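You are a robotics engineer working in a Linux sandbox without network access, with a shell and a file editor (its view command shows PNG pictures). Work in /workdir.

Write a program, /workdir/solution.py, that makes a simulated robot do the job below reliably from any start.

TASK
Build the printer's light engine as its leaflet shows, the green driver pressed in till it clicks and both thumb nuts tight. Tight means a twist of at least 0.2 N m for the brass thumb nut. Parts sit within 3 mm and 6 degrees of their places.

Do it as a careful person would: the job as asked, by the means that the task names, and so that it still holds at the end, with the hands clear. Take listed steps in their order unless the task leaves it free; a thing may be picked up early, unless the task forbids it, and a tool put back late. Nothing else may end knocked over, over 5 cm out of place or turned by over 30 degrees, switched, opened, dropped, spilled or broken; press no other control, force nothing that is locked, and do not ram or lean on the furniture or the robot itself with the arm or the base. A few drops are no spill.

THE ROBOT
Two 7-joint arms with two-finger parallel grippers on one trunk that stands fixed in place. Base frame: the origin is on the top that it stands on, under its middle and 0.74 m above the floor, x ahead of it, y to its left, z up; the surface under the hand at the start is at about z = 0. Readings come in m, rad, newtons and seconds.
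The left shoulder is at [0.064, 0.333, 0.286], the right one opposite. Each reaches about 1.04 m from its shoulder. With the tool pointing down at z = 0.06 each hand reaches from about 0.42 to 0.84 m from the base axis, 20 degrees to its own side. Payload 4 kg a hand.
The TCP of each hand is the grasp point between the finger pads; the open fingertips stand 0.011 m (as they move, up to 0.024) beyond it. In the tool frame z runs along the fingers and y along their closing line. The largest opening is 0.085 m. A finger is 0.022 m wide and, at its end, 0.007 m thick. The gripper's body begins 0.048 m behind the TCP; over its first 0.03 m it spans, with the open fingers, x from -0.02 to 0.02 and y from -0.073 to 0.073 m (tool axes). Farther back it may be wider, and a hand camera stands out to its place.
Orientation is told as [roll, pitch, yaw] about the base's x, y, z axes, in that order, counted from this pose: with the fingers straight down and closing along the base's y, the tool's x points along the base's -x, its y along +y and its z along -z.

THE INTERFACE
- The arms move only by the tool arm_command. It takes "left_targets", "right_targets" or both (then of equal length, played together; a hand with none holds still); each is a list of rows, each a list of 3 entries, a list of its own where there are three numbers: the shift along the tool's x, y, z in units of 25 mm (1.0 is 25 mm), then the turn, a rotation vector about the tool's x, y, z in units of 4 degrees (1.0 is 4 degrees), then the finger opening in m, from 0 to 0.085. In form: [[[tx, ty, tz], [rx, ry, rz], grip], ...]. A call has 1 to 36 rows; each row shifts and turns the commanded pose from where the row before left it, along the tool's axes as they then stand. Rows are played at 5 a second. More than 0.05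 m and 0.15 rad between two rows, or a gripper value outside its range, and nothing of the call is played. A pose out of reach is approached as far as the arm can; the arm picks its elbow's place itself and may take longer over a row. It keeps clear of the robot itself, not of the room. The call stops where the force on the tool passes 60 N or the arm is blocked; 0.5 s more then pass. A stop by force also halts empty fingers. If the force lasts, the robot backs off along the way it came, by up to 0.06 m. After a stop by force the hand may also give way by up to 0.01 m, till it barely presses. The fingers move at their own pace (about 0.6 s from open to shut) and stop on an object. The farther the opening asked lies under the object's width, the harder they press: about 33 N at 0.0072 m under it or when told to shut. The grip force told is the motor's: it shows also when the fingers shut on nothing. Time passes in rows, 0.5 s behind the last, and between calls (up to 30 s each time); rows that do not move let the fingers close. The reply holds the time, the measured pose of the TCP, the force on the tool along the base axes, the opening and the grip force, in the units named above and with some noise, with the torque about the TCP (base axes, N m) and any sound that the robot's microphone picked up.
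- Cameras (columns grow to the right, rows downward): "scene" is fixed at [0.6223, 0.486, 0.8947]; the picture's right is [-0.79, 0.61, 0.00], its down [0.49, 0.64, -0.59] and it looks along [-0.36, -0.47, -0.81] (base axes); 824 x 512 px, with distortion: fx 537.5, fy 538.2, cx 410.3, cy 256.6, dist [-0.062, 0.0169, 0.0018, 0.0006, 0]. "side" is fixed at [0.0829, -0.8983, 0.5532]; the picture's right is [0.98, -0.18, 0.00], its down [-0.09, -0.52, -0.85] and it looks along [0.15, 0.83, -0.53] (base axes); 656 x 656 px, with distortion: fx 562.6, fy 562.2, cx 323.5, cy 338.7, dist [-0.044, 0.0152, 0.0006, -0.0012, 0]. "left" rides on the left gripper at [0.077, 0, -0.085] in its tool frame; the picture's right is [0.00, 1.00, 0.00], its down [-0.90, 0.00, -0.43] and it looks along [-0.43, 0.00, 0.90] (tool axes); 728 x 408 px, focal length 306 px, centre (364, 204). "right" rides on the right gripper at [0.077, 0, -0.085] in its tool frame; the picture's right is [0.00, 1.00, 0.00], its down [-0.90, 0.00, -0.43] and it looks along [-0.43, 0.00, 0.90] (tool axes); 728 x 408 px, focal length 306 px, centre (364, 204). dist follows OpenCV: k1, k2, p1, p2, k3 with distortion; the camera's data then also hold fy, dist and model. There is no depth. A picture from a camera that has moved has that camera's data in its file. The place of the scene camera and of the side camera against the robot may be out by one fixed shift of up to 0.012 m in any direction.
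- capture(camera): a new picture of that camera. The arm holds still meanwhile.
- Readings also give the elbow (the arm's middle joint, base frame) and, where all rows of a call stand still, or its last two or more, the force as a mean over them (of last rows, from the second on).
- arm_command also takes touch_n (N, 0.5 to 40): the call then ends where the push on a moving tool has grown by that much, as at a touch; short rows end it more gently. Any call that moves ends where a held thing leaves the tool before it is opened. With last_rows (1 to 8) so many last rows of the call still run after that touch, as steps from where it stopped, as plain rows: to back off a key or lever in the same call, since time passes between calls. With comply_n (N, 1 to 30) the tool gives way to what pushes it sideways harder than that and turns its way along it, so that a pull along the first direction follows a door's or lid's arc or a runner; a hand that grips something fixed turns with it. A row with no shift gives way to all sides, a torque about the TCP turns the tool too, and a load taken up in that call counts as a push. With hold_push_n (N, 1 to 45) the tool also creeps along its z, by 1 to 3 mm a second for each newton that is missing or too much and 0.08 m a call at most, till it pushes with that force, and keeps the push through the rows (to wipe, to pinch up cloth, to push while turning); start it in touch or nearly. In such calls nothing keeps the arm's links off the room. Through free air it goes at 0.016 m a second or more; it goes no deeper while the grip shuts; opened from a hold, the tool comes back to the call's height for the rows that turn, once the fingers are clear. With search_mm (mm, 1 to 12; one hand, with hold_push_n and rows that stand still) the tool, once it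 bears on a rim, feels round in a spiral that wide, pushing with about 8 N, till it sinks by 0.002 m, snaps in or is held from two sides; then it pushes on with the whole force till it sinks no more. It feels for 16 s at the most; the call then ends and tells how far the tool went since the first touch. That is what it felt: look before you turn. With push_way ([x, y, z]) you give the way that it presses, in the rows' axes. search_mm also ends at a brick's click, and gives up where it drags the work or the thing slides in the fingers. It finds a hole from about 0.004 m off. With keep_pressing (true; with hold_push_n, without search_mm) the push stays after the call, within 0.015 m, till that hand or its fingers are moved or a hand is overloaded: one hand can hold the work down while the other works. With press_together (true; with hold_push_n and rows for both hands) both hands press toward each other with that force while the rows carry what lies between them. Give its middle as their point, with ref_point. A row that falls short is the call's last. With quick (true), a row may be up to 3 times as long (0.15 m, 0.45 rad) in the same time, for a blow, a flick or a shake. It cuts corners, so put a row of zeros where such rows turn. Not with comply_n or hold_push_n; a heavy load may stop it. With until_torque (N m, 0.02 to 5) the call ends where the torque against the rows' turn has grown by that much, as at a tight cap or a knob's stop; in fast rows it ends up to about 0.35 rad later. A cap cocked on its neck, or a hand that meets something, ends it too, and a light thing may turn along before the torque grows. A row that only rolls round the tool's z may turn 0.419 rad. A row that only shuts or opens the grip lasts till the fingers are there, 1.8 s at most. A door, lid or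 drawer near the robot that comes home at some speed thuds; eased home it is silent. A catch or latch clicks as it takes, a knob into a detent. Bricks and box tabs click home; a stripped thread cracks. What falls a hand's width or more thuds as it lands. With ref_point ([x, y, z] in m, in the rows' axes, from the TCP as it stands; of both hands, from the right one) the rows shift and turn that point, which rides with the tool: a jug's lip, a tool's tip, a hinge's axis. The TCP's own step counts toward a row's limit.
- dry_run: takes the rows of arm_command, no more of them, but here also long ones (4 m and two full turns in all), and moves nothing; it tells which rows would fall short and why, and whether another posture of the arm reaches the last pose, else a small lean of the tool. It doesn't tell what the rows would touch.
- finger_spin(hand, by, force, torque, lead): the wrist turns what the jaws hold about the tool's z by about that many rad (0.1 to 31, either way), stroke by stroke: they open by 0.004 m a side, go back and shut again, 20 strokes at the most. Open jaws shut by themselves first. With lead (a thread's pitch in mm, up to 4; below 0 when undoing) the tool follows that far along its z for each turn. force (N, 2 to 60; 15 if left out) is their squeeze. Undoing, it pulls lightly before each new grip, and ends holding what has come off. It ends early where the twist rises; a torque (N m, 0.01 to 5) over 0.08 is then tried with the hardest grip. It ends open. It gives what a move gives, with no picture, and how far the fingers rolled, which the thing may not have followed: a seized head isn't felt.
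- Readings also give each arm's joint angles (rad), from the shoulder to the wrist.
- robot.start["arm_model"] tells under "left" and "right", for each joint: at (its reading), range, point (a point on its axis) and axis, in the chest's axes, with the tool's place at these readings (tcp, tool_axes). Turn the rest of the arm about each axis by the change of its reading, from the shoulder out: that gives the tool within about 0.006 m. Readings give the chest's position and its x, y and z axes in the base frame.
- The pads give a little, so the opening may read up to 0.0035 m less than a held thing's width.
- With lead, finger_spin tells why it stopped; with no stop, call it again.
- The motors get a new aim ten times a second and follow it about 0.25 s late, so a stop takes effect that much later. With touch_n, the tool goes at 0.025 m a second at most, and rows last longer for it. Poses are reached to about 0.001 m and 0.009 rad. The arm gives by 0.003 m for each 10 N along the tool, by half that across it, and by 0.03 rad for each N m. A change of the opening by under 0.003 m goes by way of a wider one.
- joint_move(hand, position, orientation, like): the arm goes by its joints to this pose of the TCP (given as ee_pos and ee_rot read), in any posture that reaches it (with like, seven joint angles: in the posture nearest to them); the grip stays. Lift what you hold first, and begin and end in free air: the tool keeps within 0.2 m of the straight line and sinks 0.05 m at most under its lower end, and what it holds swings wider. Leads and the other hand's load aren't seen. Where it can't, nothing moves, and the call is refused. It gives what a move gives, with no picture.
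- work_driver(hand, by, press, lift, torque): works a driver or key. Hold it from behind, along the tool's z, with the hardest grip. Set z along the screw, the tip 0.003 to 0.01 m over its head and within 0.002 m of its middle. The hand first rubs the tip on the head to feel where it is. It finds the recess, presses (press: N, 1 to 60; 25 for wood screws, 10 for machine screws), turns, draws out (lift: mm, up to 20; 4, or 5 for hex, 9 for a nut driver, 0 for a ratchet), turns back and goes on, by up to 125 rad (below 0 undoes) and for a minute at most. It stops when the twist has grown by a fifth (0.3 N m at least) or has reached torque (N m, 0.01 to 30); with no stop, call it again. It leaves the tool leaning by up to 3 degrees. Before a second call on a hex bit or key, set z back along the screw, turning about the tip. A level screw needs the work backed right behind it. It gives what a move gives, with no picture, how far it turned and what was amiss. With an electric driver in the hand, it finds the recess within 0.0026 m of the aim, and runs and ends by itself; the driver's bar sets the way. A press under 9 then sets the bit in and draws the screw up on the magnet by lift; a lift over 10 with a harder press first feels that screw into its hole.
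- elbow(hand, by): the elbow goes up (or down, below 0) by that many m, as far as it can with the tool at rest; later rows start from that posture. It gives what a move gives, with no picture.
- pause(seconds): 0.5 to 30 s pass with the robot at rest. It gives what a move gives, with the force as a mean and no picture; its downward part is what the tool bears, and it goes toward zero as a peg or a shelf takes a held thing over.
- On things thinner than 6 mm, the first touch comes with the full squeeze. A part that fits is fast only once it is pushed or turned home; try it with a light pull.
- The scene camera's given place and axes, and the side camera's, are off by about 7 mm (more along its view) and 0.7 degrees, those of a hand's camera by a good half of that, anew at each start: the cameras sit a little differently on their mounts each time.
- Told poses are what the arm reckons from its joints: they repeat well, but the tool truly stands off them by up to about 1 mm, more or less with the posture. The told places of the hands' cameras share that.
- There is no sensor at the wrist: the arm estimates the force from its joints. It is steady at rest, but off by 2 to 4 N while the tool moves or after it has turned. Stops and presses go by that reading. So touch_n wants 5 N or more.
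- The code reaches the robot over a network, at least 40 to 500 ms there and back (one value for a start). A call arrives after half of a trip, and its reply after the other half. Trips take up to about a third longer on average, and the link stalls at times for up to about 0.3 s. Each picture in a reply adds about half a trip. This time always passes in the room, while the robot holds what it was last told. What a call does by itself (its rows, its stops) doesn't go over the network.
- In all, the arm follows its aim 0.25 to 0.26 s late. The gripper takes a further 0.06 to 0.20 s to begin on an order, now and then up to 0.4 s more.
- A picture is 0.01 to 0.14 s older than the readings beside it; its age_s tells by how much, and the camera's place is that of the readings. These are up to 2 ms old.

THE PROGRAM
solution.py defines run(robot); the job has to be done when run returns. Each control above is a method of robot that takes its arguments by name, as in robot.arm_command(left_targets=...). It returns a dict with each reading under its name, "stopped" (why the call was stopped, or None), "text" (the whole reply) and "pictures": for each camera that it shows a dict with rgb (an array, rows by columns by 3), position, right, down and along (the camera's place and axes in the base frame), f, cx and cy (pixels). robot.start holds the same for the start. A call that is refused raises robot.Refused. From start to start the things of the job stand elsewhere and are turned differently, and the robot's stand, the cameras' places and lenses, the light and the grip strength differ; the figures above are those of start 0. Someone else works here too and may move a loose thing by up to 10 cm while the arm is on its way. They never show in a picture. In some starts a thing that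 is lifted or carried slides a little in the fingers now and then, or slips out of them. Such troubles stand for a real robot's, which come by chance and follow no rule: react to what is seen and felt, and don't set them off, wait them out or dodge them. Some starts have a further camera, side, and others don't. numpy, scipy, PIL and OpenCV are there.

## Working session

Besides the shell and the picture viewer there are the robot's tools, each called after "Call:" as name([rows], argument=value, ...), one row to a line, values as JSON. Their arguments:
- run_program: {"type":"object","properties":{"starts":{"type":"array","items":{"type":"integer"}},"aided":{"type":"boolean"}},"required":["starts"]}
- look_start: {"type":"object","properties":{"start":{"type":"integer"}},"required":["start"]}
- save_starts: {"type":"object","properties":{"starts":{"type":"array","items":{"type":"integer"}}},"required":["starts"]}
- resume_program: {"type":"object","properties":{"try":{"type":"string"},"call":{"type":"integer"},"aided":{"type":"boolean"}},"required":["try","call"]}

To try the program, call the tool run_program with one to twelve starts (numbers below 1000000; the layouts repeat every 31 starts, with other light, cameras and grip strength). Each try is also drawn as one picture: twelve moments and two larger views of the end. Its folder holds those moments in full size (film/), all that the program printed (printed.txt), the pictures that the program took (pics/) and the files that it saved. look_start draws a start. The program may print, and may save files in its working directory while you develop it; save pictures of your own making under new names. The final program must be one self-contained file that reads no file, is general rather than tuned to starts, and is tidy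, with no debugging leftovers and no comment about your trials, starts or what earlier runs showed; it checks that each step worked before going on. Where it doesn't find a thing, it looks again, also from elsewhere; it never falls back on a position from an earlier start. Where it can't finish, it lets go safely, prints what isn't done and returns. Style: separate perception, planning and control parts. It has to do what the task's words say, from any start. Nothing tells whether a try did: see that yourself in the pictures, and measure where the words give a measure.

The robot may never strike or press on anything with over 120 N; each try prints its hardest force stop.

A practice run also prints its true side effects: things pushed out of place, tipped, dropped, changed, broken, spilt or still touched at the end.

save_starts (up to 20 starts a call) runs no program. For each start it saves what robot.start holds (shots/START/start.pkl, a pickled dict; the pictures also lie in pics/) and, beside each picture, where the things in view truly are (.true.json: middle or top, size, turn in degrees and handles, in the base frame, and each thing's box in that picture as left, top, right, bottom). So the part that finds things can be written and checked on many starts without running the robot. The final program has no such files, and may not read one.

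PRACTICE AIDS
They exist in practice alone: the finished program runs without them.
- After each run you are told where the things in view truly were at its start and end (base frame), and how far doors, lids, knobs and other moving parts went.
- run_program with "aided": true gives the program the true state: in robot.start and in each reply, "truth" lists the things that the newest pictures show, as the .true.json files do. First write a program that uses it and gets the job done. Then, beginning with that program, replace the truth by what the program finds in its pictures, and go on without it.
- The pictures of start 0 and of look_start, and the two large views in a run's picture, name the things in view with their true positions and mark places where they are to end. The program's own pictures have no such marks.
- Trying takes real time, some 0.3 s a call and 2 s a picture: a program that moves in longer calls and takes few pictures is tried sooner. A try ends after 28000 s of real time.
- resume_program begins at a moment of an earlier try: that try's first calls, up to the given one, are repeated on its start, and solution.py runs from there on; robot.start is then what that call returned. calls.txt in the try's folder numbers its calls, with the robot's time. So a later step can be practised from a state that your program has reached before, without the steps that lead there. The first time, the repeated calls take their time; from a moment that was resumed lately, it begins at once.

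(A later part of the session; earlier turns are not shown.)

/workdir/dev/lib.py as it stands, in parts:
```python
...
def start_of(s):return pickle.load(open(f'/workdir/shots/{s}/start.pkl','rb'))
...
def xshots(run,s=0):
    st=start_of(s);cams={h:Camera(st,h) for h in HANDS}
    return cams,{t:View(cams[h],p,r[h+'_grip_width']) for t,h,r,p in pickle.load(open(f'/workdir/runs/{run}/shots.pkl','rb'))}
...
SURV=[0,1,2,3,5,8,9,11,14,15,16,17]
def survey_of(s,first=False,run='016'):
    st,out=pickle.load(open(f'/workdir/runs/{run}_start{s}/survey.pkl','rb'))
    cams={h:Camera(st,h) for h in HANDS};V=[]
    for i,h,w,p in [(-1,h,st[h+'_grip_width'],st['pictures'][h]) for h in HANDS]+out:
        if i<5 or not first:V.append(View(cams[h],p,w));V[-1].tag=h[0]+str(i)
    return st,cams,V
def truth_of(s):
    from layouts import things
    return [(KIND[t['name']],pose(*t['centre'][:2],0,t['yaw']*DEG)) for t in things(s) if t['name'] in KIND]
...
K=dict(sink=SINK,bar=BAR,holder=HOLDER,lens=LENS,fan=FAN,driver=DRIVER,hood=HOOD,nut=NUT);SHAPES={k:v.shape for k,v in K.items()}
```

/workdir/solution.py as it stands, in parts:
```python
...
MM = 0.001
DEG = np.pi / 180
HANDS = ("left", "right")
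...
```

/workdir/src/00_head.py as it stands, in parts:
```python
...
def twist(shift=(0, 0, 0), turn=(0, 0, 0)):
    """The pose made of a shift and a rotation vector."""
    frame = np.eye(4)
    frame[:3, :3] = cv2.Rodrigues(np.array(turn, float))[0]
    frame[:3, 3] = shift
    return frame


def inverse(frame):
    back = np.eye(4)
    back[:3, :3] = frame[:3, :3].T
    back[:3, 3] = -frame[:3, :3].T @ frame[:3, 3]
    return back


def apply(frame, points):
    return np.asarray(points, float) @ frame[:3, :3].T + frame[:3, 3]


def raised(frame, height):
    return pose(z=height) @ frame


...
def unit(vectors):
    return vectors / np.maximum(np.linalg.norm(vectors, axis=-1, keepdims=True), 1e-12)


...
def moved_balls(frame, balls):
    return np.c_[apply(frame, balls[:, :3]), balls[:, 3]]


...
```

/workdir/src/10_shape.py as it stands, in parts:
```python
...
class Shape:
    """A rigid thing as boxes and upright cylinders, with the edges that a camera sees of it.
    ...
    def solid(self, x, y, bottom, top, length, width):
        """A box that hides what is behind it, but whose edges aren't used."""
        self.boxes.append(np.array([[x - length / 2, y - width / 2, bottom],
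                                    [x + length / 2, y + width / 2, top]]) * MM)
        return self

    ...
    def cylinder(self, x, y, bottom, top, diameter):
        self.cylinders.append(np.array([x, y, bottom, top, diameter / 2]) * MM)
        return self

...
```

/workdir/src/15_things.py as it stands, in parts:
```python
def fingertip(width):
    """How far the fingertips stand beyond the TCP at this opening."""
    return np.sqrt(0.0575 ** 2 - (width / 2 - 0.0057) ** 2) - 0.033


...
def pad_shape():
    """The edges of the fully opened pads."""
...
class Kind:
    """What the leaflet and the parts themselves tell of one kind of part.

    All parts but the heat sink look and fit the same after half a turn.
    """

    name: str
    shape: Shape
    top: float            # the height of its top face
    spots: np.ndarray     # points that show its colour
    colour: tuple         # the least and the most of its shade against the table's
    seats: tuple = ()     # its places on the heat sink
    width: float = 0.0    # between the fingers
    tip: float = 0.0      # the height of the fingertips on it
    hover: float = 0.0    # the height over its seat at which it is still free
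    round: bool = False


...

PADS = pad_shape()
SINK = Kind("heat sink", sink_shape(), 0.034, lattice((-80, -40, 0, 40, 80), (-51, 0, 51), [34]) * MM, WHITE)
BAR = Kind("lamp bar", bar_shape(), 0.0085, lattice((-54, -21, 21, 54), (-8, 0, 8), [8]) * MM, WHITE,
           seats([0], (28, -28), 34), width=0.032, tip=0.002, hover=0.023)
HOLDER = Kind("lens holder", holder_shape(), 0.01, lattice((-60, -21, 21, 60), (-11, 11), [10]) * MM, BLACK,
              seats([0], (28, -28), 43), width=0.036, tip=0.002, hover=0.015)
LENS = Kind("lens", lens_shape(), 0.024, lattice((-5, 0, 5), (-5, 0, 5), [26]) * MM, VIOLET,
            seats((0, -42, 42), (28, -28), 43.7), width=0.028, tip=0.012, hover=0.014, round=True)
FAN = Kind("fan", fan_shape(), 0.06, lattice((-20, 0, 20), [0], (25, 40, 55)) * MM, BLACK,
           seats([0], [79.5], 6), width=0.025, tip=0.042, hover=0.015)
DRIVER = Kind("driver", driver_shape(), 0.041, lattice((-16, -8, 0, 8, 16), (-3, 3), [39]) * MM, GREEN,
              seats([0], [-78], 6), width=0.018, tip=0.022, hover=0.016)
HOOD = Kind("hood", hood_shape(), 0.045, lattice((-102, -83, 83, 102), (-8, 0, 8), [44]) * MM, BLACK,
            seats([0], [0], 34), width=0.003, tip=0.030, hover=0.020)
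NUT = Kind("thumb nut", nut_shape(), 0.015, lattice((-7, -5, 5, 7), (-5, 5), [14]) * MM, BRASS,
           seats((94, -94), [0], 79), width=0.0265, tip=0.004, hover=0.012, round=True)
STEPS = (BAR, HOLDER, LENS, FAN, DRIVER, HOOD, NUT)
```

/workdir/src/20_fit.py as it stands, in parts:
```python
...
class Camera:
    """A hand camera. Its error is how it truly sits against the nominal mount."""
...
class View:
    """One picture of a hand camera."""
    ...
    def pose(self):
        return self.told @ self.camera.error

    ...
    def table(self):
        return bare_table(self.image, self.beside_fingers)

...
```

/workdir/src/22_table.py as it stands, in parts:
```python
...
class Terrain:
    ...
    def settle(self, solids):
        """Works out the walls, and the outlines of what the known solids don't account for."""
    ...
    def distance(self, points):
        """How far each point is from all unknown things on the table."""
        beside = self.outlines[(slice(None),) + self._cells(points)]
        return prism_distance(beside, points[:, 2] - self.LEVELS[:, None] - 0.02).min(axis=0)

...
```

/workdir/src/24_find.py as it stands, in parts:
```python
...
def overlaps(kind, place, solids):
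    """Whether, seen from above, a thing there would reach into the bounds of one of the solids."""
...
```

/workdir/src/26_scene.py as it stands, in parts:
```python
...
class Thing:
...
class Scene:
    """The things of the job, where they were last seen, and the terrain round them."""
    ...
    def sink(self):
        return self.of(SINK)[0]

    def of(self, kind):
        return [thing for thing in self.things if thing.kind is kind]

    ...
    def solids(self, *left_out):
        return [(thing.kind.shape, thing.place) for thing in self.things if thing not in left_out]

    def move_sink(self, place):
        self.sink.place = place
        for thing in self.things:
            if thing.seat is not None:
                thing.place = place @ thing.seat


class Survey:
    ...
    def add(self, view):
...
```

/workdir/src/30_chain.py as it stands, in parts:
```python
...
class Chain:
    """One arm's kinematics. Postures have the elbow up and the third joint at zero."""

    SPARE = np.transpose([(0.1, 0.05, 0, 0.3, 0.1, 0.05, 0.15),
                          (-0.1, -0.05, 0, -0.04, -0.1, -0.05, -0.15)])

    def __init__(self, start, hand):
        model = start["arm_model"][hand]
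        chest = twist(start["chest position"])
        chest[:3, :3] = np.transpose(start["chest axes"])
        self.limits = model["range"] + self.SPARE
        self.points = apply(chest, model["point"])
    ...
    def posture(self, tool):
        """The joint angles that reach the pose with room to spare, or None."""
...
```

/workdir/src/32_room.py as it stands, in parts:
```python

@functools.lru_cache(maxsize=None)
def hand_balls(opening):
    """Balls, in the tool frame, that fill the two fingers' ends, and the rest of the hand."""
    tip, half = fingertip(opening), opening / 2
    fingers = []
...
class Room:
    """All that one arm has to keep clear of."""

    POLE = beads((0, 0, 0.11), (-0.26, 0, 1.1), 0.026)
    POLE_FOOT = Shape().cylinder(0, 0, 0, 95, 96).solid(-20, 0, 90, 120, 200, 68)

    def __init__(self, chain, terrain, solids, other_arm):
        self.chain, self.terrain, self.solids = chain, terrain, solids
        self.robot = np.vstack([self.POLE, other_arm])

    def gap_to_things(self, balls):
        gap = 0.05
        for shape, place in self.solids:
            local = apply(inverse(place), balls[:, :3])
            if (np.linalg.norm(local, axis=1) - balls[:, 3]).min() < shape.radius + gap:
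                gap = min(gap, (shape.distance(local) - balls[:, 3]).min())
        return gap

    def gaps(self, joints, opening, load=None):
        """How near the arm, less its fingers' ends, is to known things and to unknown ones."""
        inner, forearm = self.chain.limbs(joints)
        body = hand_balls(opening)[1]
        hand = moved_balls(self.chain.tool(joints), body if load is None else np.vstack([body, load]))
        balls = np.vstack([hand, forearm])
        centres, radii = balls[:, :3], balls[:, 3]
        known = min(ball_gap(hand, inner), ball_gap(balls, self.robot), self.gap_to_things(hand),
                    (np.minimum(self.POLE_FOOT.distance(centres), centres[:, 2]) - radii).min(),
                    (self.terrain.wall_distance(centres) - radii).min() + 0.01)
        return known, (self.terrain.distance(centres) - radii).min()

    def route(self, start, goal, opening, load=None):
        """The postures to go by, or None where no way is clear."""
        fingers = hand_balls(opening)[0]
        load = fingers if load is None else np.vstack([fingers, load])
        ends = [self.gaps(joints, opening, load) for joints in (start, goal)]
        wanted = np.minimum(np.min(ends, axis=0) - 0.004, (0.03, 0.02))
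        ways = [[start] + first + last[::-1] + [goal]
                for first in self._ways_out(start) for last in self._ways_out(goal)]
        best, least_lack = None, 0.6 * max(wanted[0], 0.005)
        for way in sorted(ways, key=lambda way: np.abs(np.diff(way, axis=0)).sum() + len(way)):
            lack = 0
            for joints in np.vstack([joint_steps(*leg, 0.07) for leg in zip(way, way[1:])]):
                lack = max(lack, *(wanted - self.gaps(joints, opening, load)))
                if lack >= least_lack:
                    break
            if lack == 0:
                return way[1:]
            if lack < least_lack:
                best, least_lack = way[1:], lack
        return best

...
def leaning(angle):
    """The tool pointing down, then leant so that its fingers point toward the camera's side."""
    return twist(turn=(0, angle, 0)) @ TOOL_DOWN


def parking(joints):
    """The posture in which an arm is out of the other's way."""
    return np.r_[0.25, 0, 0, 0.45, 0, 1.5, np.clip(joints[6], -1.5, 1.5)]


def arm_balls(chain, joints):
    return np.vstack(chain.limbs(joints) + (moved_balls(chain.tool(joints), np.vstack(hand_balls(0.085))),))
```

```bash
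cd /workdir && python3 - <<'E'
p='/workdir/src/15_things.py';s=open(p).read()
s=s.replace('''    width: float = 0.0    # between the fingers
    tip: float = 0.0      # the height of the fingertips on it
''','''    holds: tuple = ()     # ways to hold it: turn in degrees; width, fingertip height and offset in mm
''')
s=s.replace('width=0.032, tip=0.002','[(0, 32, 2, x) for x in (0, 25, -25)]').replace('width=0.036, tip=0.002','[(0, 36, 2, x) for x in (0, 25, -25)]')
s=s.replace('width=0.028, tip=0.012','[(0, 28, 12, 0)]').replace('width=0.025, tip=0.042','[(0, 25, 40, 0), (90, 59.5, 40, 0)]')
s=s.replace('width=0.018, tip=0.022','[(90, 46, 22, 0), (0, 18, 29, 0)]').replace('width=0.003, tip=0.030','[(0, 3, 30, -21), (0, 3, 30, 21)]').replace('width=0.0265, tip=0.004','[(0, 26.5, 4, 0)]')
open(p,'w').write(s)
p='/workdir/src/32_room.py';s=open(p).read()
s=s.replace('''    def route(self''','''    def strain(self, tool, opening, heights=(0, LIFT / 2, LIFT)):
        """How tight it is to come straight down to this pose: 0 in the open, inf if it can't be done."""
        postures = [self.chain.posture(raised(tool, height)) for height in heights]
        if any(joints is None for joints in postures):
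            return np.inf
        fingers = moved_balls(tool, hand_balls(opening)[0])
        fingers = self.gap_to_things(np.vstack([fingers + (0, 0, up, 0) for up in (0, 0.01, 0.02)]))
        known, unknown = np.min([self.gaps(joints, opening) for joints in postures], axis=0)
        if fingers < -0.5 * MM or known < 3 * MM or unknown < -0.06:
            return np.inf
        spare = np.abs(np.array(postures)[:, :, None] - self.chain.limits).min()
        lacks = (4 - fingers / MM) / 2, (0.03 - known) / 0.007, (0.02 - unknown) / 0.012, (0.15 - spare) / 0.12
        return (np.maximum(lacks, 0) ** 2).sum()

    def route(self''').replace('''

@functools.lru_cache(maxsize=None)
def hand_balls''','''

LIFT = 0.115         # how high a part is lifted before it is carried
PICK_SLACK = 0.011   # how much wider than a part the fingers come down
LEAVE_SLACK = 0.006  # and how much wider they leave it


@functools.lru_cache(maxsize=None)
def hand_balls''')
open(p,'w').write(s)
E
cat > src/34_plan.py <<'E'


@dataclasses.dataclass(eq=False)
class Grip:
    frame: np.ndarray    # the tool's pose in the part's frame
    width: float
    lean: float
    cost: float


@dataclasses.dataclass
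class Transfer:
    """One hand takes a thing from its source to its goal; both are poses of the thing."""

    cost: float
    hand: str = None
    thing: Thing = None
    grip: Grip = None
    source: np.ndarray = None
    goal: np.ndarray = None
    to_seat: bool = False


@functools.lru_cache(maxsize=None)
def grips(kind):
    """The grips on this kind of part, the plainest first."""
    found = []
    for rank, (turn, width, tip, offset) in enumerate(kind.holds):
        for lean in np.array([0, 12, -12, 24, -24, 34, -34, 44]) * DEG:
            ends = pose(offset * MM, 0, tip * MM + 0.011 * abs(np.sin(lean)), turn * DEG)
            found.append(Grip(ends @ leaning(lean) @ pose(z=-fingertip(width * MM)), width * MM, lean,
                              1.5 * (rank > 0) + (lean / 0.2) ** 2 * (1.4 if lean < 0 else 1)))
    return sorted(found, key=lambda grip: grip.cost)


def alike_poses(kind, place):
    count = 18 if kind.round else 2
    return [place @ pose(yaw=2 * np.pi * i / count) for i in range(count)]


def free_stroke(room, tool):
    """How far the hand can screw a nut on from this pose in one stroke, and how tight that is."""
    stroke, strain = 0, 0
    for angle in np.arange(0.4, 2.9, 0.4):
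        here = room.strain(tool @ pose(yaw=angle), 0.04, heights=[0])
        if here > (8 if stroke > 0.6 else 30):
            break
        stroke, strain = angle - 0.2, max(strain, here)
    return stroke, strain / 2 + (2.6 / stroke if stroke > 0.5 else np.inf)


class Planner:
    """Chooses the hand, the grip and the turns for the next step, given each hand's room."""

    DETOUR = 6

    def __init__(self, scene, rooms, busy_hand):
        self.scene, self.rooms, self.busy_hand = scene, rooms, busy_hand
        self.stances = {}

    def stance(self, hand, thing, grip, place, slack, screwing=False):
        """The cost of holding the thing at this place, and which of its alike poses does it best."""
        key = hand, thing, grip, place.tobytes()
        if key not in self.stances:
            room, best = self.rooms(hand, thing), (np.inf, None)
            for turned in alike_poses(thing.kind, place):
                tool = turned @ grip.frame
                cost = room.strain(tool, grip.width + slack)
                if cost < best[0]:
                    cost += free_stroke(room, tool)[1] if screwing else 0
                    middle = room.chain.posture(tool @ pose(yaw=1.3 * screwing))
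                    cost += 0.5 if middle is None else 0.05 * middle[6] ** 2
                    best = min(best, (cost, turned), key=lambda option: option[0])
            self.stances[key] = best
        return self.stances[key]

    def transfer(self, thing, source, goal, to_seat, limit=np.inf):
        """The best transfer, or one of infinite cost where none costs less than the limit."""
        best = Transfer(np.inf)
        screwing = to_seat and thing.kind is NUT
        for grip, hand in itertools.product(grips(thing.kind), HANDS):
            cost = grip.cost * (1 if to_seat else 0.5) + 0.5 * (hand != self.busy_hand)
            if cost >= limit or (screwing and grip.lean):
                continue
            taking, taken = self.stance(hand, thing, grip, source, PICK_SLACK)
            if cost + taking < limit:
                putting, put = self.stance(hand, thing, grip, goal, LEAVE_SLACK, screwing)
                if cost + taking + putting < limit:
                    limit = cost + taking + putting
                    best = Transfer(limit, hand, thing, grip, taken, put, to_seat)
        return best

    def toward(self, things, goal):
        """The next transfer that brings one of the things to the goal, if need be by way of the table."""
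        best = Transfer(np.inf)
        for thing in things:
            best = min(best, self.transfer(thing, thing.place, goal, True, best.cost), key=lambda one: one.cost)
        limit = best.cost - self.DETOUR
        for thing in things if limit > 1 else ():
            for spot in itertools.islice(self.free_spots(thing), 48):
                second = self.transfer(thing, spot, goal, True, limit)
                first = self.transfer(thing, thing.place, spot, False, max(0, limit - second.cost))
                if first.cost + second.cost < limit:
                    best, limit = first, first.cost + second.cost - 0.3
        return best

    def free_spots(self, thing):
        """Poses on bare table with room round them, the handiest first."""
        terrain, others = self.scene.terrain, self.scene.solids(thing)
        middle = (self.scene.sink.place[:2, 3] + thing.place[:2, 3] + (0.8, 0)) / 4
        cells = terrain.grid[::4, ::4][terrain.height[::4, ::4] == 0]
        outline = thing.kind.shape.points[::5] * (1, 1, 0)
        for x, y in cells[np.argsort(np.linalg.norm(cells - middle, axis=1))]:
            for yaw in (0,) if thing.kind.round else np.arange(4) * np.pi / 4:
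                ground = apply(pose(x, y, 0, yaw), outline)
                if (terrain.distance(ground).min() > 0.04
                        and all(shape.distance(apply(inverse(place), ground)).min() > 0.025
                                for shape, place in others if distance(place, pose(x, y)) < 0.3)
                        and not overlaps(thing.kind, pose(x, y, 0, yaw), others)):
                    yield pose(x, y, 0, yaw)
E
python3 - <<'E'
p='/workdir/src/26_scene.py';s=open(p).read()
s=s.replace('''    def move_sink(''','''    def settle(self):
        self.terrain.settle(self.solids() + [(ROBOT_FEET, np.eye(4))])

    def move_sink(''')
open(p,'w').write(s)
p='/workdir/src/15_things.py';s=open(p).read()
s=s.replace('PADS = pad_shape()\n','''PADS = pad_shape()
ROBOT_FEET = (Shape().cylinder(60, 330, 0, 200, 96).cylinder(60, -330, 0, 200, 96)
              .cylinder(0, 0, 0, 95, 96).solid(-24, 0, 90, 120, 192, 68))
''')
open(p,'w').write(s)
p='/workdir/src/32_room.py';s=open(p).read()
s=s.replace('    POLE_FOOT = Shape().cylinder(0, 0, 0, 95, 96).solid(-20, 0, 90, 120, 200, 68)\n','').replace('self.POLE_FOOT','ROBOT_FEET')
open(p,'w').write(s)
E
cd dev; cat > p1.py <<'E'
from lib import *
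from multiprocessing import Pool
def scene_of(s):
    st=start_of(s);sc=Scene(st);T=sc.terrain
    if s in SURV:T.height=pickle.load(open(f'/workdir/dev/scene{s}.pkl','rb'))[0]
    else:
        for h in HANDS:T.add(View(Camera(st,h),st['pictures'][h],.085))
        T.height[(T.grid[...,0]>-.09)&(T.grid[...,0]<.45)&(abs(T.grid[...,1])<.7)]=0
    sc.things=[Thing(K[k],P) for k,P in truth_of(s)];sc.settle();return st,sc
def one(s):
    st,sc=scene_of(s);ch={h:Chain(st,h) for h in HANDS};o=dict(zip(HANDS,HANDS[::-1]));park=parking(np.zeros(7));q={h:park for h in HANDS}
    rooms=lambda h,*t:Room(ch[h],sc.terrain,sc.solids(*t),arm_balls(ch[o[h]],park));busy='right';log=[];t0=time.time()
    for kind in STEPS:
        log.append('|'+kind.name.split()[-1][:4])
        for seat in kind.seats:
            for k in range(3):
                tr=Planner(sc,rooms,busy).toward([t for t in sc.of(kind) if t.seat is None],sc.sink.place@seat)
                if tr.hand is None:log.append('FAIL');break
                if busy!=tr.hand:
                    if rooms(busy).route(q[busy],parking(q[busy]),.05) is None:log.append('NOPARK')
                    q[busy]=parking(q[busy])
                h=busy=tr.hand;g=tr.grip
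                a,b=[ch[h].posture(raised(P@g.frame,LIFT)) for P in(tr.source,tr.goal)]
                load=moved_balls(inverse(g.frame),np.c_[kind.shape.points[::9],0*kind.shape.points[::9,0]])
                r=[rooms(h).route(q[h],a,.05),rooms(h,tr.thing).route(a,b,g.width,load)];q[h]=b
                log.append('%s%s%.0f%s%s'%('' if tr.to_seat else 'S',h[0],tr.cost,'/%d'%round(g.lean/DEG) if g.lean else '',''.join('X' if x is None else '' if len(x)==1 else '*'*(len(x)-1) for x in r)))
                tr.thing.place=tr.goal
                if tr.to_seat:
                    if kind is NUT:log.append('(%.1f)'%free_stroke(rooms(h,tr.thing),tr.goal@g.frame)[0])
                    tr.thing.seat=seat;break
    print(s,' '.join(log),'%.0fs'%(time.time()-t0),flush=True)
if __name__=='__main__':Pool(2).map(one,[int(a) for a in sys.argv[1:]] or range(20),1)
E
OMP_NUM_THREADS=1 python3 p1.py 2>&1 | tail -30
```

```text
1 |bar l6/12* l9/-24 |hold l0** r5/-12** |lens r0 r0 l1 l0 l1 l1/12 |fan r3 |driv Sl1/-12 r2/12* |hood r0 |nut r1 (2.6) r3 (2.6) 9s
0 |bar l4/-12 r5* |hold r0 r2 |lens r0 r0 r1 l3/-12 l4/-12 l7/-24 |fan l2** |driv l2/12* |hood l0 |nut r2 (2.6) Sr1/-12 r1 (2.6) 15s
2 |bar r1* r2* |hold l1** l2/-12 |lens l0 r1 r0 r0 l3/-12 l2/-12 |fan l8/-24 |driv Sl0 r2/12 |hood r0 |nut r1* (2.6) r1 (2.6) 11s
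4 |bar r4/-12* r12/-12 |hold r0 r2 |lens r0 r0 l1 l1/12 l2/-12 l6/24** |fan r2 |driv l7/-24* |hood r1* |nut r1* (2.6) Sr3/-24 l2* (2.6) 17s
3 |bar r1 Sl6/-24 r1 |hold r0 l2 |lens l0 l0 l0 r1* l2/-12 Sl6/-34* l1 |fan l2 |driv r2/-12 |hood r0** |nut l13 (0.6) Sl1/12 l1 (2.6) 31s
6 |bar r1 r1/12 |hold l1** l4/12* |lens l0 l0 l0 l0 r1* l2/-12 |fan Sl7/-34 l2 |driv l18** |hood l0X |nut l1 (2.6) r3 (2.6) 12s
5 |bar r1 l4/12** |hold r1* l2/12 |lens r1 r0 r2/-12 r2/-12 r2/-12* Sr8/-34 r2/-12 |fan l10/-24 |driv r10/-12* |hood r0 |nut r1 (2.6) r1 (2.6) 28s
7 |bar r1/12 r3/-12 |hold l1* l4/12*** |lens l0 l0 l0 r1 r2* r3/-12 |fan l5/-12 |driv l3** |hood l0 |nut l1 (2.6) l5 (2.6) 7s
8 |bar r1 r2/-12 |hold r0* l2** |lens l0 l0 l0 r1* l2/-12 r3/-12 |fan r11/-24 |driv r8/12 |hood r0* |nut l3 (2.2) Sl1/12 l1 (2.6) 16s
10 |bar l1* r2/12 |hold l1*** l2 |lens l0 l0 l0 l0 r1 r4/-12 |fan Sl7/-34* r2 |driv r7/12 |hood r0* |nut r1 (2.6) r6* (2.6) 11s
9 |bar Sl5/-24** r1** Sl42/-34 l2/-12* |hold l1** l2/-12* |lens r1 r0** l1 l1 l2/-12 l7/-24 |fan l10/-24 |driv l1/12* |hood l0 |nut l3 (2.2) Sl7/-24 r2* (2.2) 30s
12 |bar r1 r1 |hold l1** l4/12 |lens l0 l0 l1 l1 l2/-12 l2/-12 |fan r3/12 |driv l3/-12 |hood l0 |nut r2** (2.6) r5 (2.6) 6s
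11 |bar l1 l3** |hold l0** l2** |lens r1 r0* r2/-12 l2/12 l2/-12* Sl7/-34 l0 |fan l3 |driv l1/12 |hood r1** |nut Sr0** l2* (2.6) Sr4/-24* l2 (2.2) 25s
13 |bar r2/12 r3/12 |hold r0 r4/-12 |lens r0 l1 l1 l1/12 l6/-24* Sr7/-34* l1 |fan r8/-12 |driv l3/-12 |hood r1** |nut r1 (2.6) Sr3/-24* r1 (2.6) 25s
14 |bar l2* l10/-24 |hold l6 l7/-24 |lens l0 r1 r2/-12** l2/-12* r3/-12* l9/-24 |fan l10/-24* |driv Sl0** r2* |hood r0 |nut r1 (2.6) r1 (2.6) 28s
15 |bar l2/-12 l3/-12 |hold l0** r19/12* |lens r0 r0 r0 r0 l3/-12 r7/-24* |fan l3* |driv Sl5/-24 r2* |hood r0 |nut r1 (2.6) Sr7/-34 r1 (2.6) 22s
16 |bar r2/-12 l3/12 |hold l0 l8/-12** |lens l0 l0 l0 l2/-12 l2/-12 l3/-12 |fan l2** |driv Sl5/-24 l2/12 |hood r1 |nut r1 (2.6) l2 (2.6) 10s
17 |bar l2/12 l1/12 |hold r5/24 FAIL |lens r0 r0 r0 l1 r2/-12 r4/-12 |fan Sl5/34 l2 |driv Sl9/44* l1/12 |hood l1 |nut l1 (2.6) Sl3/-24 l1 (2.6) 18s
18 |bar r1 r3 |hold r0 r2 |lens r0 r0 l1 l0 l2/-12 Sl6/-34 l0 |fan l3 |driv l2** |hood l0 |nut l1 (2.6) Sl1/-12 l1 (2.6) 18s
19 |bar r1 r3/-12 |hold r0 l3/-12* |lens l0 l0 l1/12 l2/-12 l2/-12 l2/12 |fan r2 |driv Sr6/-34 r1/12 |hood r0** |nut r1 (2.6) l4 (2.6) 9s
```

```bash
cd /workdir && python3 - <<'E'
p='/workdir/src/32_room.py';s=open(p).read()
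s=s.replace('''    def strain(self, tool, opening, heights=(0, LIFT / 2, LIFT)):
        """How tight it is to come straight down to this pose: 0 in the open, inf if it can't be done."""
        postures = [self.chain.posture(raised(tool, height)) for height in heights]
''','''    def above(self, tool):
        """The pose from which the hand comes down to this one: straight over it, if it reaches there."""
        inward = unit((self.chain.shoulder - tool[:3, 3]) * (1, 1, 0))
        for back in (0, 0.02, 0.04, 0.06):
            above = twist(back * inward) @ raised(tool, LIFT)
            if self.chain.posture(twist(-0.005 * inward) @ above) is not None:
                return above
        return raised(tool, LIFT)

    def strain(self, tool, opening, from_above=True):
        """How tight it is for the hand at this pose: 0 in the open, inf if it can't be there."""
        if self.chain.posture(tool) is None:
            return np.inf
        way = [tool, raised(tool, NEAR), self.above(tool)] if from_above else [tool]
        postures = [self.chain.posture(step) for step in way]
''').replace('''PICK_SLACK =''','''NEAR = 0.04          # how far over a part the hand has a last look
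PICK_SLACK =''')
s=s.replace('''        best, least_lack = None, 0.6 * max(wanted[0], 0.005)
''','''        allowed = np.array([0.7 * max(wanted[0], 0.005), 0.03])
        best, least_lack = None, 1
''').replace("lack = max(lack, *(wanted - self.gaps(joints, opening, load)))","lack = max(lack, *((wanted - self.gaps(joints, opening, load)) / allowed))").replace("if lack == 0:","if lack < 0.1:")
open(p,'w').write(s)
p='/workdir/src/30_chain.py';s=open(p).read()
s=s.replace('(0.1, 0.05, 0, 0.3, 0.1','(0.1, 0.05, 0, 0.18, 0.1')
open(p,'w').write(s)
p='/workdir/src/34_plan.py';s=open(p).read()
i=s.index('@dataclasses.dataclass\nclass Transfer');j=s.index('@functools.lru_cache')
s=s[:i]+'''@dataclasses.dataclass
class Stance:
    """How a hand stands to a thing, or to the place that the thing goes to."""

    cost: float
    turn: np.ndarray = None    # from that pose to the pose that the thing has in the grip
    opening: float = None


@dataclasses.dataclass
class Transfer:
    """One hand takes a thing to a goal."""

    cost: float
    hand: str = None
    thing: Thing = None
    grip: Grip = None
    taking: Stance = None
    putting: Stance = None
    goal: np.ndarray = None
    to_seat: bool = False


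def cheaper(*options):
    return min(options, key=lambda option: option.cost)


'''+s[j:]
i=s.index('def alike_poses');j=s.index('def free_stroke')
s=s[:i]+'''def alike_turns(kind):
    count = 18 if kind.round else 2
    return [pose(yaw=2 * np.pi * i / count) for i in range(count)]


'''+s[j:]
i=s.index('        self.stances = {}');j=s.index('    def free_spots')
s=s[:i]+'''        self.known = {}

    def _once(self, method, hand, thing, grip, place, *more):
        key = method, hand, thing, grip, place.tobytes()
        if key not in self.known:
            self.known[key] = method(self.rooms(hand, thing), thing.kind, grip, place, *more)
        return self.known[key]

    def transfer(self, thing, source, goal, to_seat, limit):
        """The best transfer, or one of infinite cost where none costs less than the limit."""
        best = Transfer(np.inf)
        screwing = to_seat and thing.kind is NUT
        for grip, hand in itertools.product(grips(thing.kind), HANDS):
            cost = grip.cost * (1 if to_seat else 0.5) + 0.5 * (hand != self.busy_hand)
            if cost >= limit or (screwing and grip.lean):
                continue
            taking = self._once(taking_stance, hand, thing, grip, source)
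            if cost + taking.cost < limit:
                putting = self._once(putting_stance, hand, thing, grip, goal, screwing)
                if cost + taking.cost + putting.cost < limit:
                    limit = cost + taking.cost + putting.cost
                    best = Transfer(limit, hand, thing, grip, taking, putting, goal, to_seat)
        return best

    def toward(self, things, goal):
        """The next transfer that brings one of the things to the goal, if need be by way of the table."""
        best = Transfer(np.inf)
        for thing in things:
            best = cheaper(best, self.transfer(thing, thing.place, goal, True, best.cost))
        limit = best.cost - self.DETOUR
        for thing in things if limit > 1 else ():
            for spot in itertools.islice(self.free_spots(thing), 16 if thing.kind.round else 48):
                second = self.transfer(thing, spot, goal, True, limit)
                first = self.transfer(thing, thing.place, spot, False, max(0, min(limit, 1e3) - second.cost))
                if first.cost + second.cost < limit:
                    best, limit = first, first.cost + second.cost - 0.5
        return best

    def tightening(self, nut):
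        """The hand and the stance for screwing on a nut that sits on its stud."""
        stances = {hand: putting_stance(self.rooms(hand, nut), NUT, grips(NUT)[0], nut.place, True)
                   for hand in HANDS}
        hand = min(HANDS, key=lambda hand: stances[hand].cost + (hand != self.busy_hand))
        return hand, stances[hand]

'''+s[j:]
s=s.replace('''class Planner:''','''def wrist_cost(room, tool):
    joints = room.chain.posture(tool)
    return 0.5 if joints is None else 0.05 * joints[6] ** 2


def taking_stance(room, kind, grip, place):
    """The best way to take a thing. If need be the fingers come down askew and turn it as they shut."""
    best = Stance(np.inf)
    between = pose(apply(grip.frame, (0, 0, fingertip(grip.width)))[0])
    for skew in np.array([0, 20, -20, 38, -38] if grip.width < 0.04 and not kind.round else [0]) * DEG:
        opening = round((grip.width + 0.022 * abs(np.sin(skew))) / np.cos(skew) + PICK_SLACK, 4)
        for alike in alike_turns(kind):
            turn = alike @ between @ pose(yaw=skew) @ inverse(between)
            tool, cost = place @ turn @ grip.frame, 25 * abs(skew)
            if skew and room.gap_to_things(moved_balls(place @ turn, outline_balls(kind))) < 2 * MM:
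                cost += 25
            if cost < best.cost:
                cost += room.strain(tool, opening)
                best = cheaper(best, Stance(cost + wrist_cost(room, tool), turn, opening))
    return best


def putting_stance(room, kind, grip, place, screwing):
    best, opening = Stance(np.inf), grip.width + LEAVE_SLACK
    for turn in alike_turns(kind):
        tool = place @ turn @ grip.frame
        cost = room.strain(tool, opening)
        if screwing and cost < best.cost:
            cost += free_stroke(room, tool)[1]
        best = cheaper(best, Stance(cost + wrist_cost(room, tool @ pose(yaw=1.3 * screwing)), turn, opening))
    return best


def outline_balls(kind):
    return np.pad(kind.shape.points[::9], ((0, 0), (0, 1)))


class Planner:''')
open(p,'w').write(s)
p='/workdir/dev/p1.py';s=open(p).read()
s=s.replace("ch[h].posture(raised(P@g.frame,LIFT)) for P in(tr.source,tr.goal)","ch[h].posture(rooms(h).above(P@g.frame)) for P in(tr.thing.place@tr.taking.turn,tr.goal@tr.putting.turn)").replace("tr.goal@g.frame","tr.goal@tr.putting.turn@g.frame").replace("'' if tr.to_seat else 'S',","('' if tr.to_seat else 'S')+'K'*bool(tr.taking.opening>g.width+.012),")
open(p,'w').write(s)
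E
cd dev; OMP_NUM_THREADS=1 python3 p1.py 6 9 17 15 3 14 2>&1 | tail -30
```

```text
  File "/workdir/dev/p1.py", line 17, in one
    tr=Planner(sc,rooms,busy).toward([t for t in sc.of(kind) if t.seat is None],sc.sink.place@seat)
  File "/workdir/src/34_plan.py", line 138, in toward
    best = cheaper(best, self.transfer(thing, thing.place, goal, True, best.cost))
                         ~~~~~~~~~~~~~^^^^^^^^^^^^^^^^^^^^^^^^^^^^^^^^^^^^^^^^^^^
  File "/workdir/src/34_plan.py", line 128, in transfer
    putting = self._once(putting_stance, hand, thing, grip, goal, screwing)
  File "/workdir/src/34_plan.py", line 115, in _once
    self.known[key] = method(self.rooms(hand, thing), thing.kind, grip, place, *more)
                      ~~~~~~^^^^^^^^^^^^^^^^^^^^^^^^^^^^^^^^^^^^^^^^^^^^^^^^^^^^^^^^^
  File "/workdir/src/34_plan.py", line 94, in putting_stance
    cost += free_stroke(room, tool)[1]
            ~~~~~~~~~~~^^^^^^^^^^^^
  File "/workdir/src/34_plan.py", line 59, in free_stroke
    here = room.strain(tool @ pose(yaw=angle), 0.04, heights=[0])
TypeError: Room.strain() got an unexpected keyword argument 'heights'
"""

The above exception was the direct cause of the following exception:

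Traceback (most recent call last):
  File "/workdir/dev/p1.py", line 32, in <module>
    if __name__=='__main__':Pool(2).map(one,[int(a) for a in sys.argv[1:]] or range(20),1)
                            ~~~~~~~~~~~^^^^^^^^^^^^^^^^^^^^^^^^^^^^^^^^^^^^^^^^^^^^^^^^^^^
TypeError: Room.strain() got an unexpected keyword argument 'heights'
```

```bash
cd /workdir/dev; sed -i 's/heights=\[0\]/from_above=False/' ../src/34_plan.py; OMP_NUM_THREADS=1 python3 p1.py 6 9 17 15 3 14 2>&1 | tail -8
```

```text
6 |bar r1 r1/12 |hold l1** l4/12* |lens l0 l0 l0 l0 r1* l2/-12 |fan Sl7/-34 l2 |driv l18** |hood l0* |nut l1 (2.6) r3 (2.6) 14s
17 |bar l2/12 l1/12 |hold r3/12 r6 |lens r0 r0 r0 r0 r2/-12 r4/-12 |fan Sl6/34 l2 |driv Sl5/34 l1/12 |hood l1 |nut l1 (2.6) Sl3/-24 l1 (2.6) 14s
15 |bar l2/-12 l3/-12 |hold l0** r19/12* |lens r0 r0 r0 r0 l3/-12 r7/-24* |fan l3 |driv Sl5/-24* r2 |hood r0 |nut r1 (2.6) Sr7/-34 r1 (2.6) 20s
9 |bar Sl4/-24** r1** SKl19/-34 l1* |hold l1* l2/-12* |lens r1 r0** l1 l1 l2/-12 l7/-24 |fan l10/-24 |driv l1/12* |hood l0 |nut l3 (2.2) Sl7/-24 r2 (2.2) 52s
3 |bar r1 r9/12X |hold r0 l2 |lens l0 l0 l0 r1* l2/-12 Sl6/-34* l1 |fan l2 |driv r2/-12 |hood r0** |nut l13 (0.6) Sl1/12 l1 (2.6) 18s
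14 |bar l2* l10/-24 |hold r6/24 l8/-12* |lens l0 r1 r2/-12** l2/-12* r3/-12 l9/-24 |fan r7/-12 |driv Sl1** r2* |hood r0 |nut r1 (2.6) r1 (2.6) 28s
```

```bash
cd /workdir/dev; python3 -c "
from lib import *
for s in (0,14):
  st,c,V=survey_of(s)
  for h in HANDS:print(s,h,np.array([np.r_[v.table_shade,np.log(v.image.mean()+8)] for v in V if v.camera.hand==h]).T.round(2))
c,X=xshots('008_start0')
print([k for k in X][:14]);print(np.array([np.r_[v.table_shade,np.log(v.image.mean()+8)] for v in X.values()]).T.round(2))
"
```

```text
0 left [[ 4.72  4.67  4.78  4.61  4.76  4.74  4.69  4.61  4.6   4.85  4.84  4.78]
 [-0.01 -0.01 -0.01 -0.01 -0.01 -0.01 -0.01 -0.01 -0.01 -0.   -0.   -0.01]
 [-0.   -0.   -0.   -0.01  0.    0.   -0.01 -0.02 -0.02 -0.01  0.    0.  ]
 [ 4.72  4.64  4.75  4.55  4.6   4.47  4.48  4.59  4.53  4.72  4.86  4.69]]
0 right [[ 4.81  4.93  4.77  4.77  4.88  4.84  4.82  4.81  4.7   4.76  4.79]
 [-0.02 -0.01 -0.02 -0.02 -0.01 -0.02 -0.03 -0.02 -0.02 -0.02 -0.01]
 [ 0.02  0.03  0.02  0.02  0.03  0.03  0.01  0.01  0.01  0.02  0.03]
 [ 4.77  4.78  4.78  4.74  4.69  4.58  4.7   4.8   4.74  4.76  4.65]]
14 left [[ 4.56  4.72  4.66  4.58  4.72  4.68  4.63  4.73  4.55  4.48  4.69  4.66]
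 [-0.    0.   -0.01 -0.    0.   -0.    0.   -0.   -0.   -0.   -0.01  0.  ]
 [ 0.03  0.05  0.03  0.03  0.04  0.04  0.04  0.04  0.03  0.02  0.03  0.04]
 [ 4.59  4.61  4.69  4.53  4.56  4.44  4.3   4.48  4.46  4.44  4.67  4.53]]
14 right [[ 4.68  4.82  4.74  4.64  4.73  4.72  4.97  4.88  4.7   4.64  4.8 ]
 [-0.01 -0.01 -0.01 -0.02 -0.01 -0.02 -0.    0.03 -0.01 -0.01 -0.  ]
 [ 0.04  0.04  0.04  0.03  0.04  0.04  0.06 -0.04  0.03  0.04  0.05]
 [ 4.68  4.69  4.73  4.71  4.6   4.59  4.53  4.76  4.65  4.67  4.64]]
['bar pre', 'bar hover', 'bar in', 'bar left', 'holder pre', 'holder hover', 'holder in', 'holder left', 'lens pre', 'lens hover', 'lens in', 'lens left', 'fan pre', 'fan hover']
[[ 4.8   4.66  4.77  4.77  4.77  4.62  4.73  4.74  4.77  4.72  4.67  4.68  4.58  4.58  4.56  4.67  4.65  4.8   4.8   4.75]
 [-0.01  0.    0.    0.   -0.   -0.   -0.   -0.   -0.   -0.   -0.   -0.   -0.01 -0.01 -0.01 -0.01 -0.01 -0.01 -0.01 -0.01]
 [-0.    0.02  0.01  0.02  0.01  0.    0.    0.01  0.    0.01  0.    0.01 -0.01  0.    0.    0.   -0.    0.02  0.02  0.02]
 [ 4.71  4.7   4.8   4.81  4.62  4.62  4.72  4.78  4.66  4.75  4.69  4.73  4.56  4.7   4.67  4.81  4.51  4.65  4.65  4.6 ]]
```

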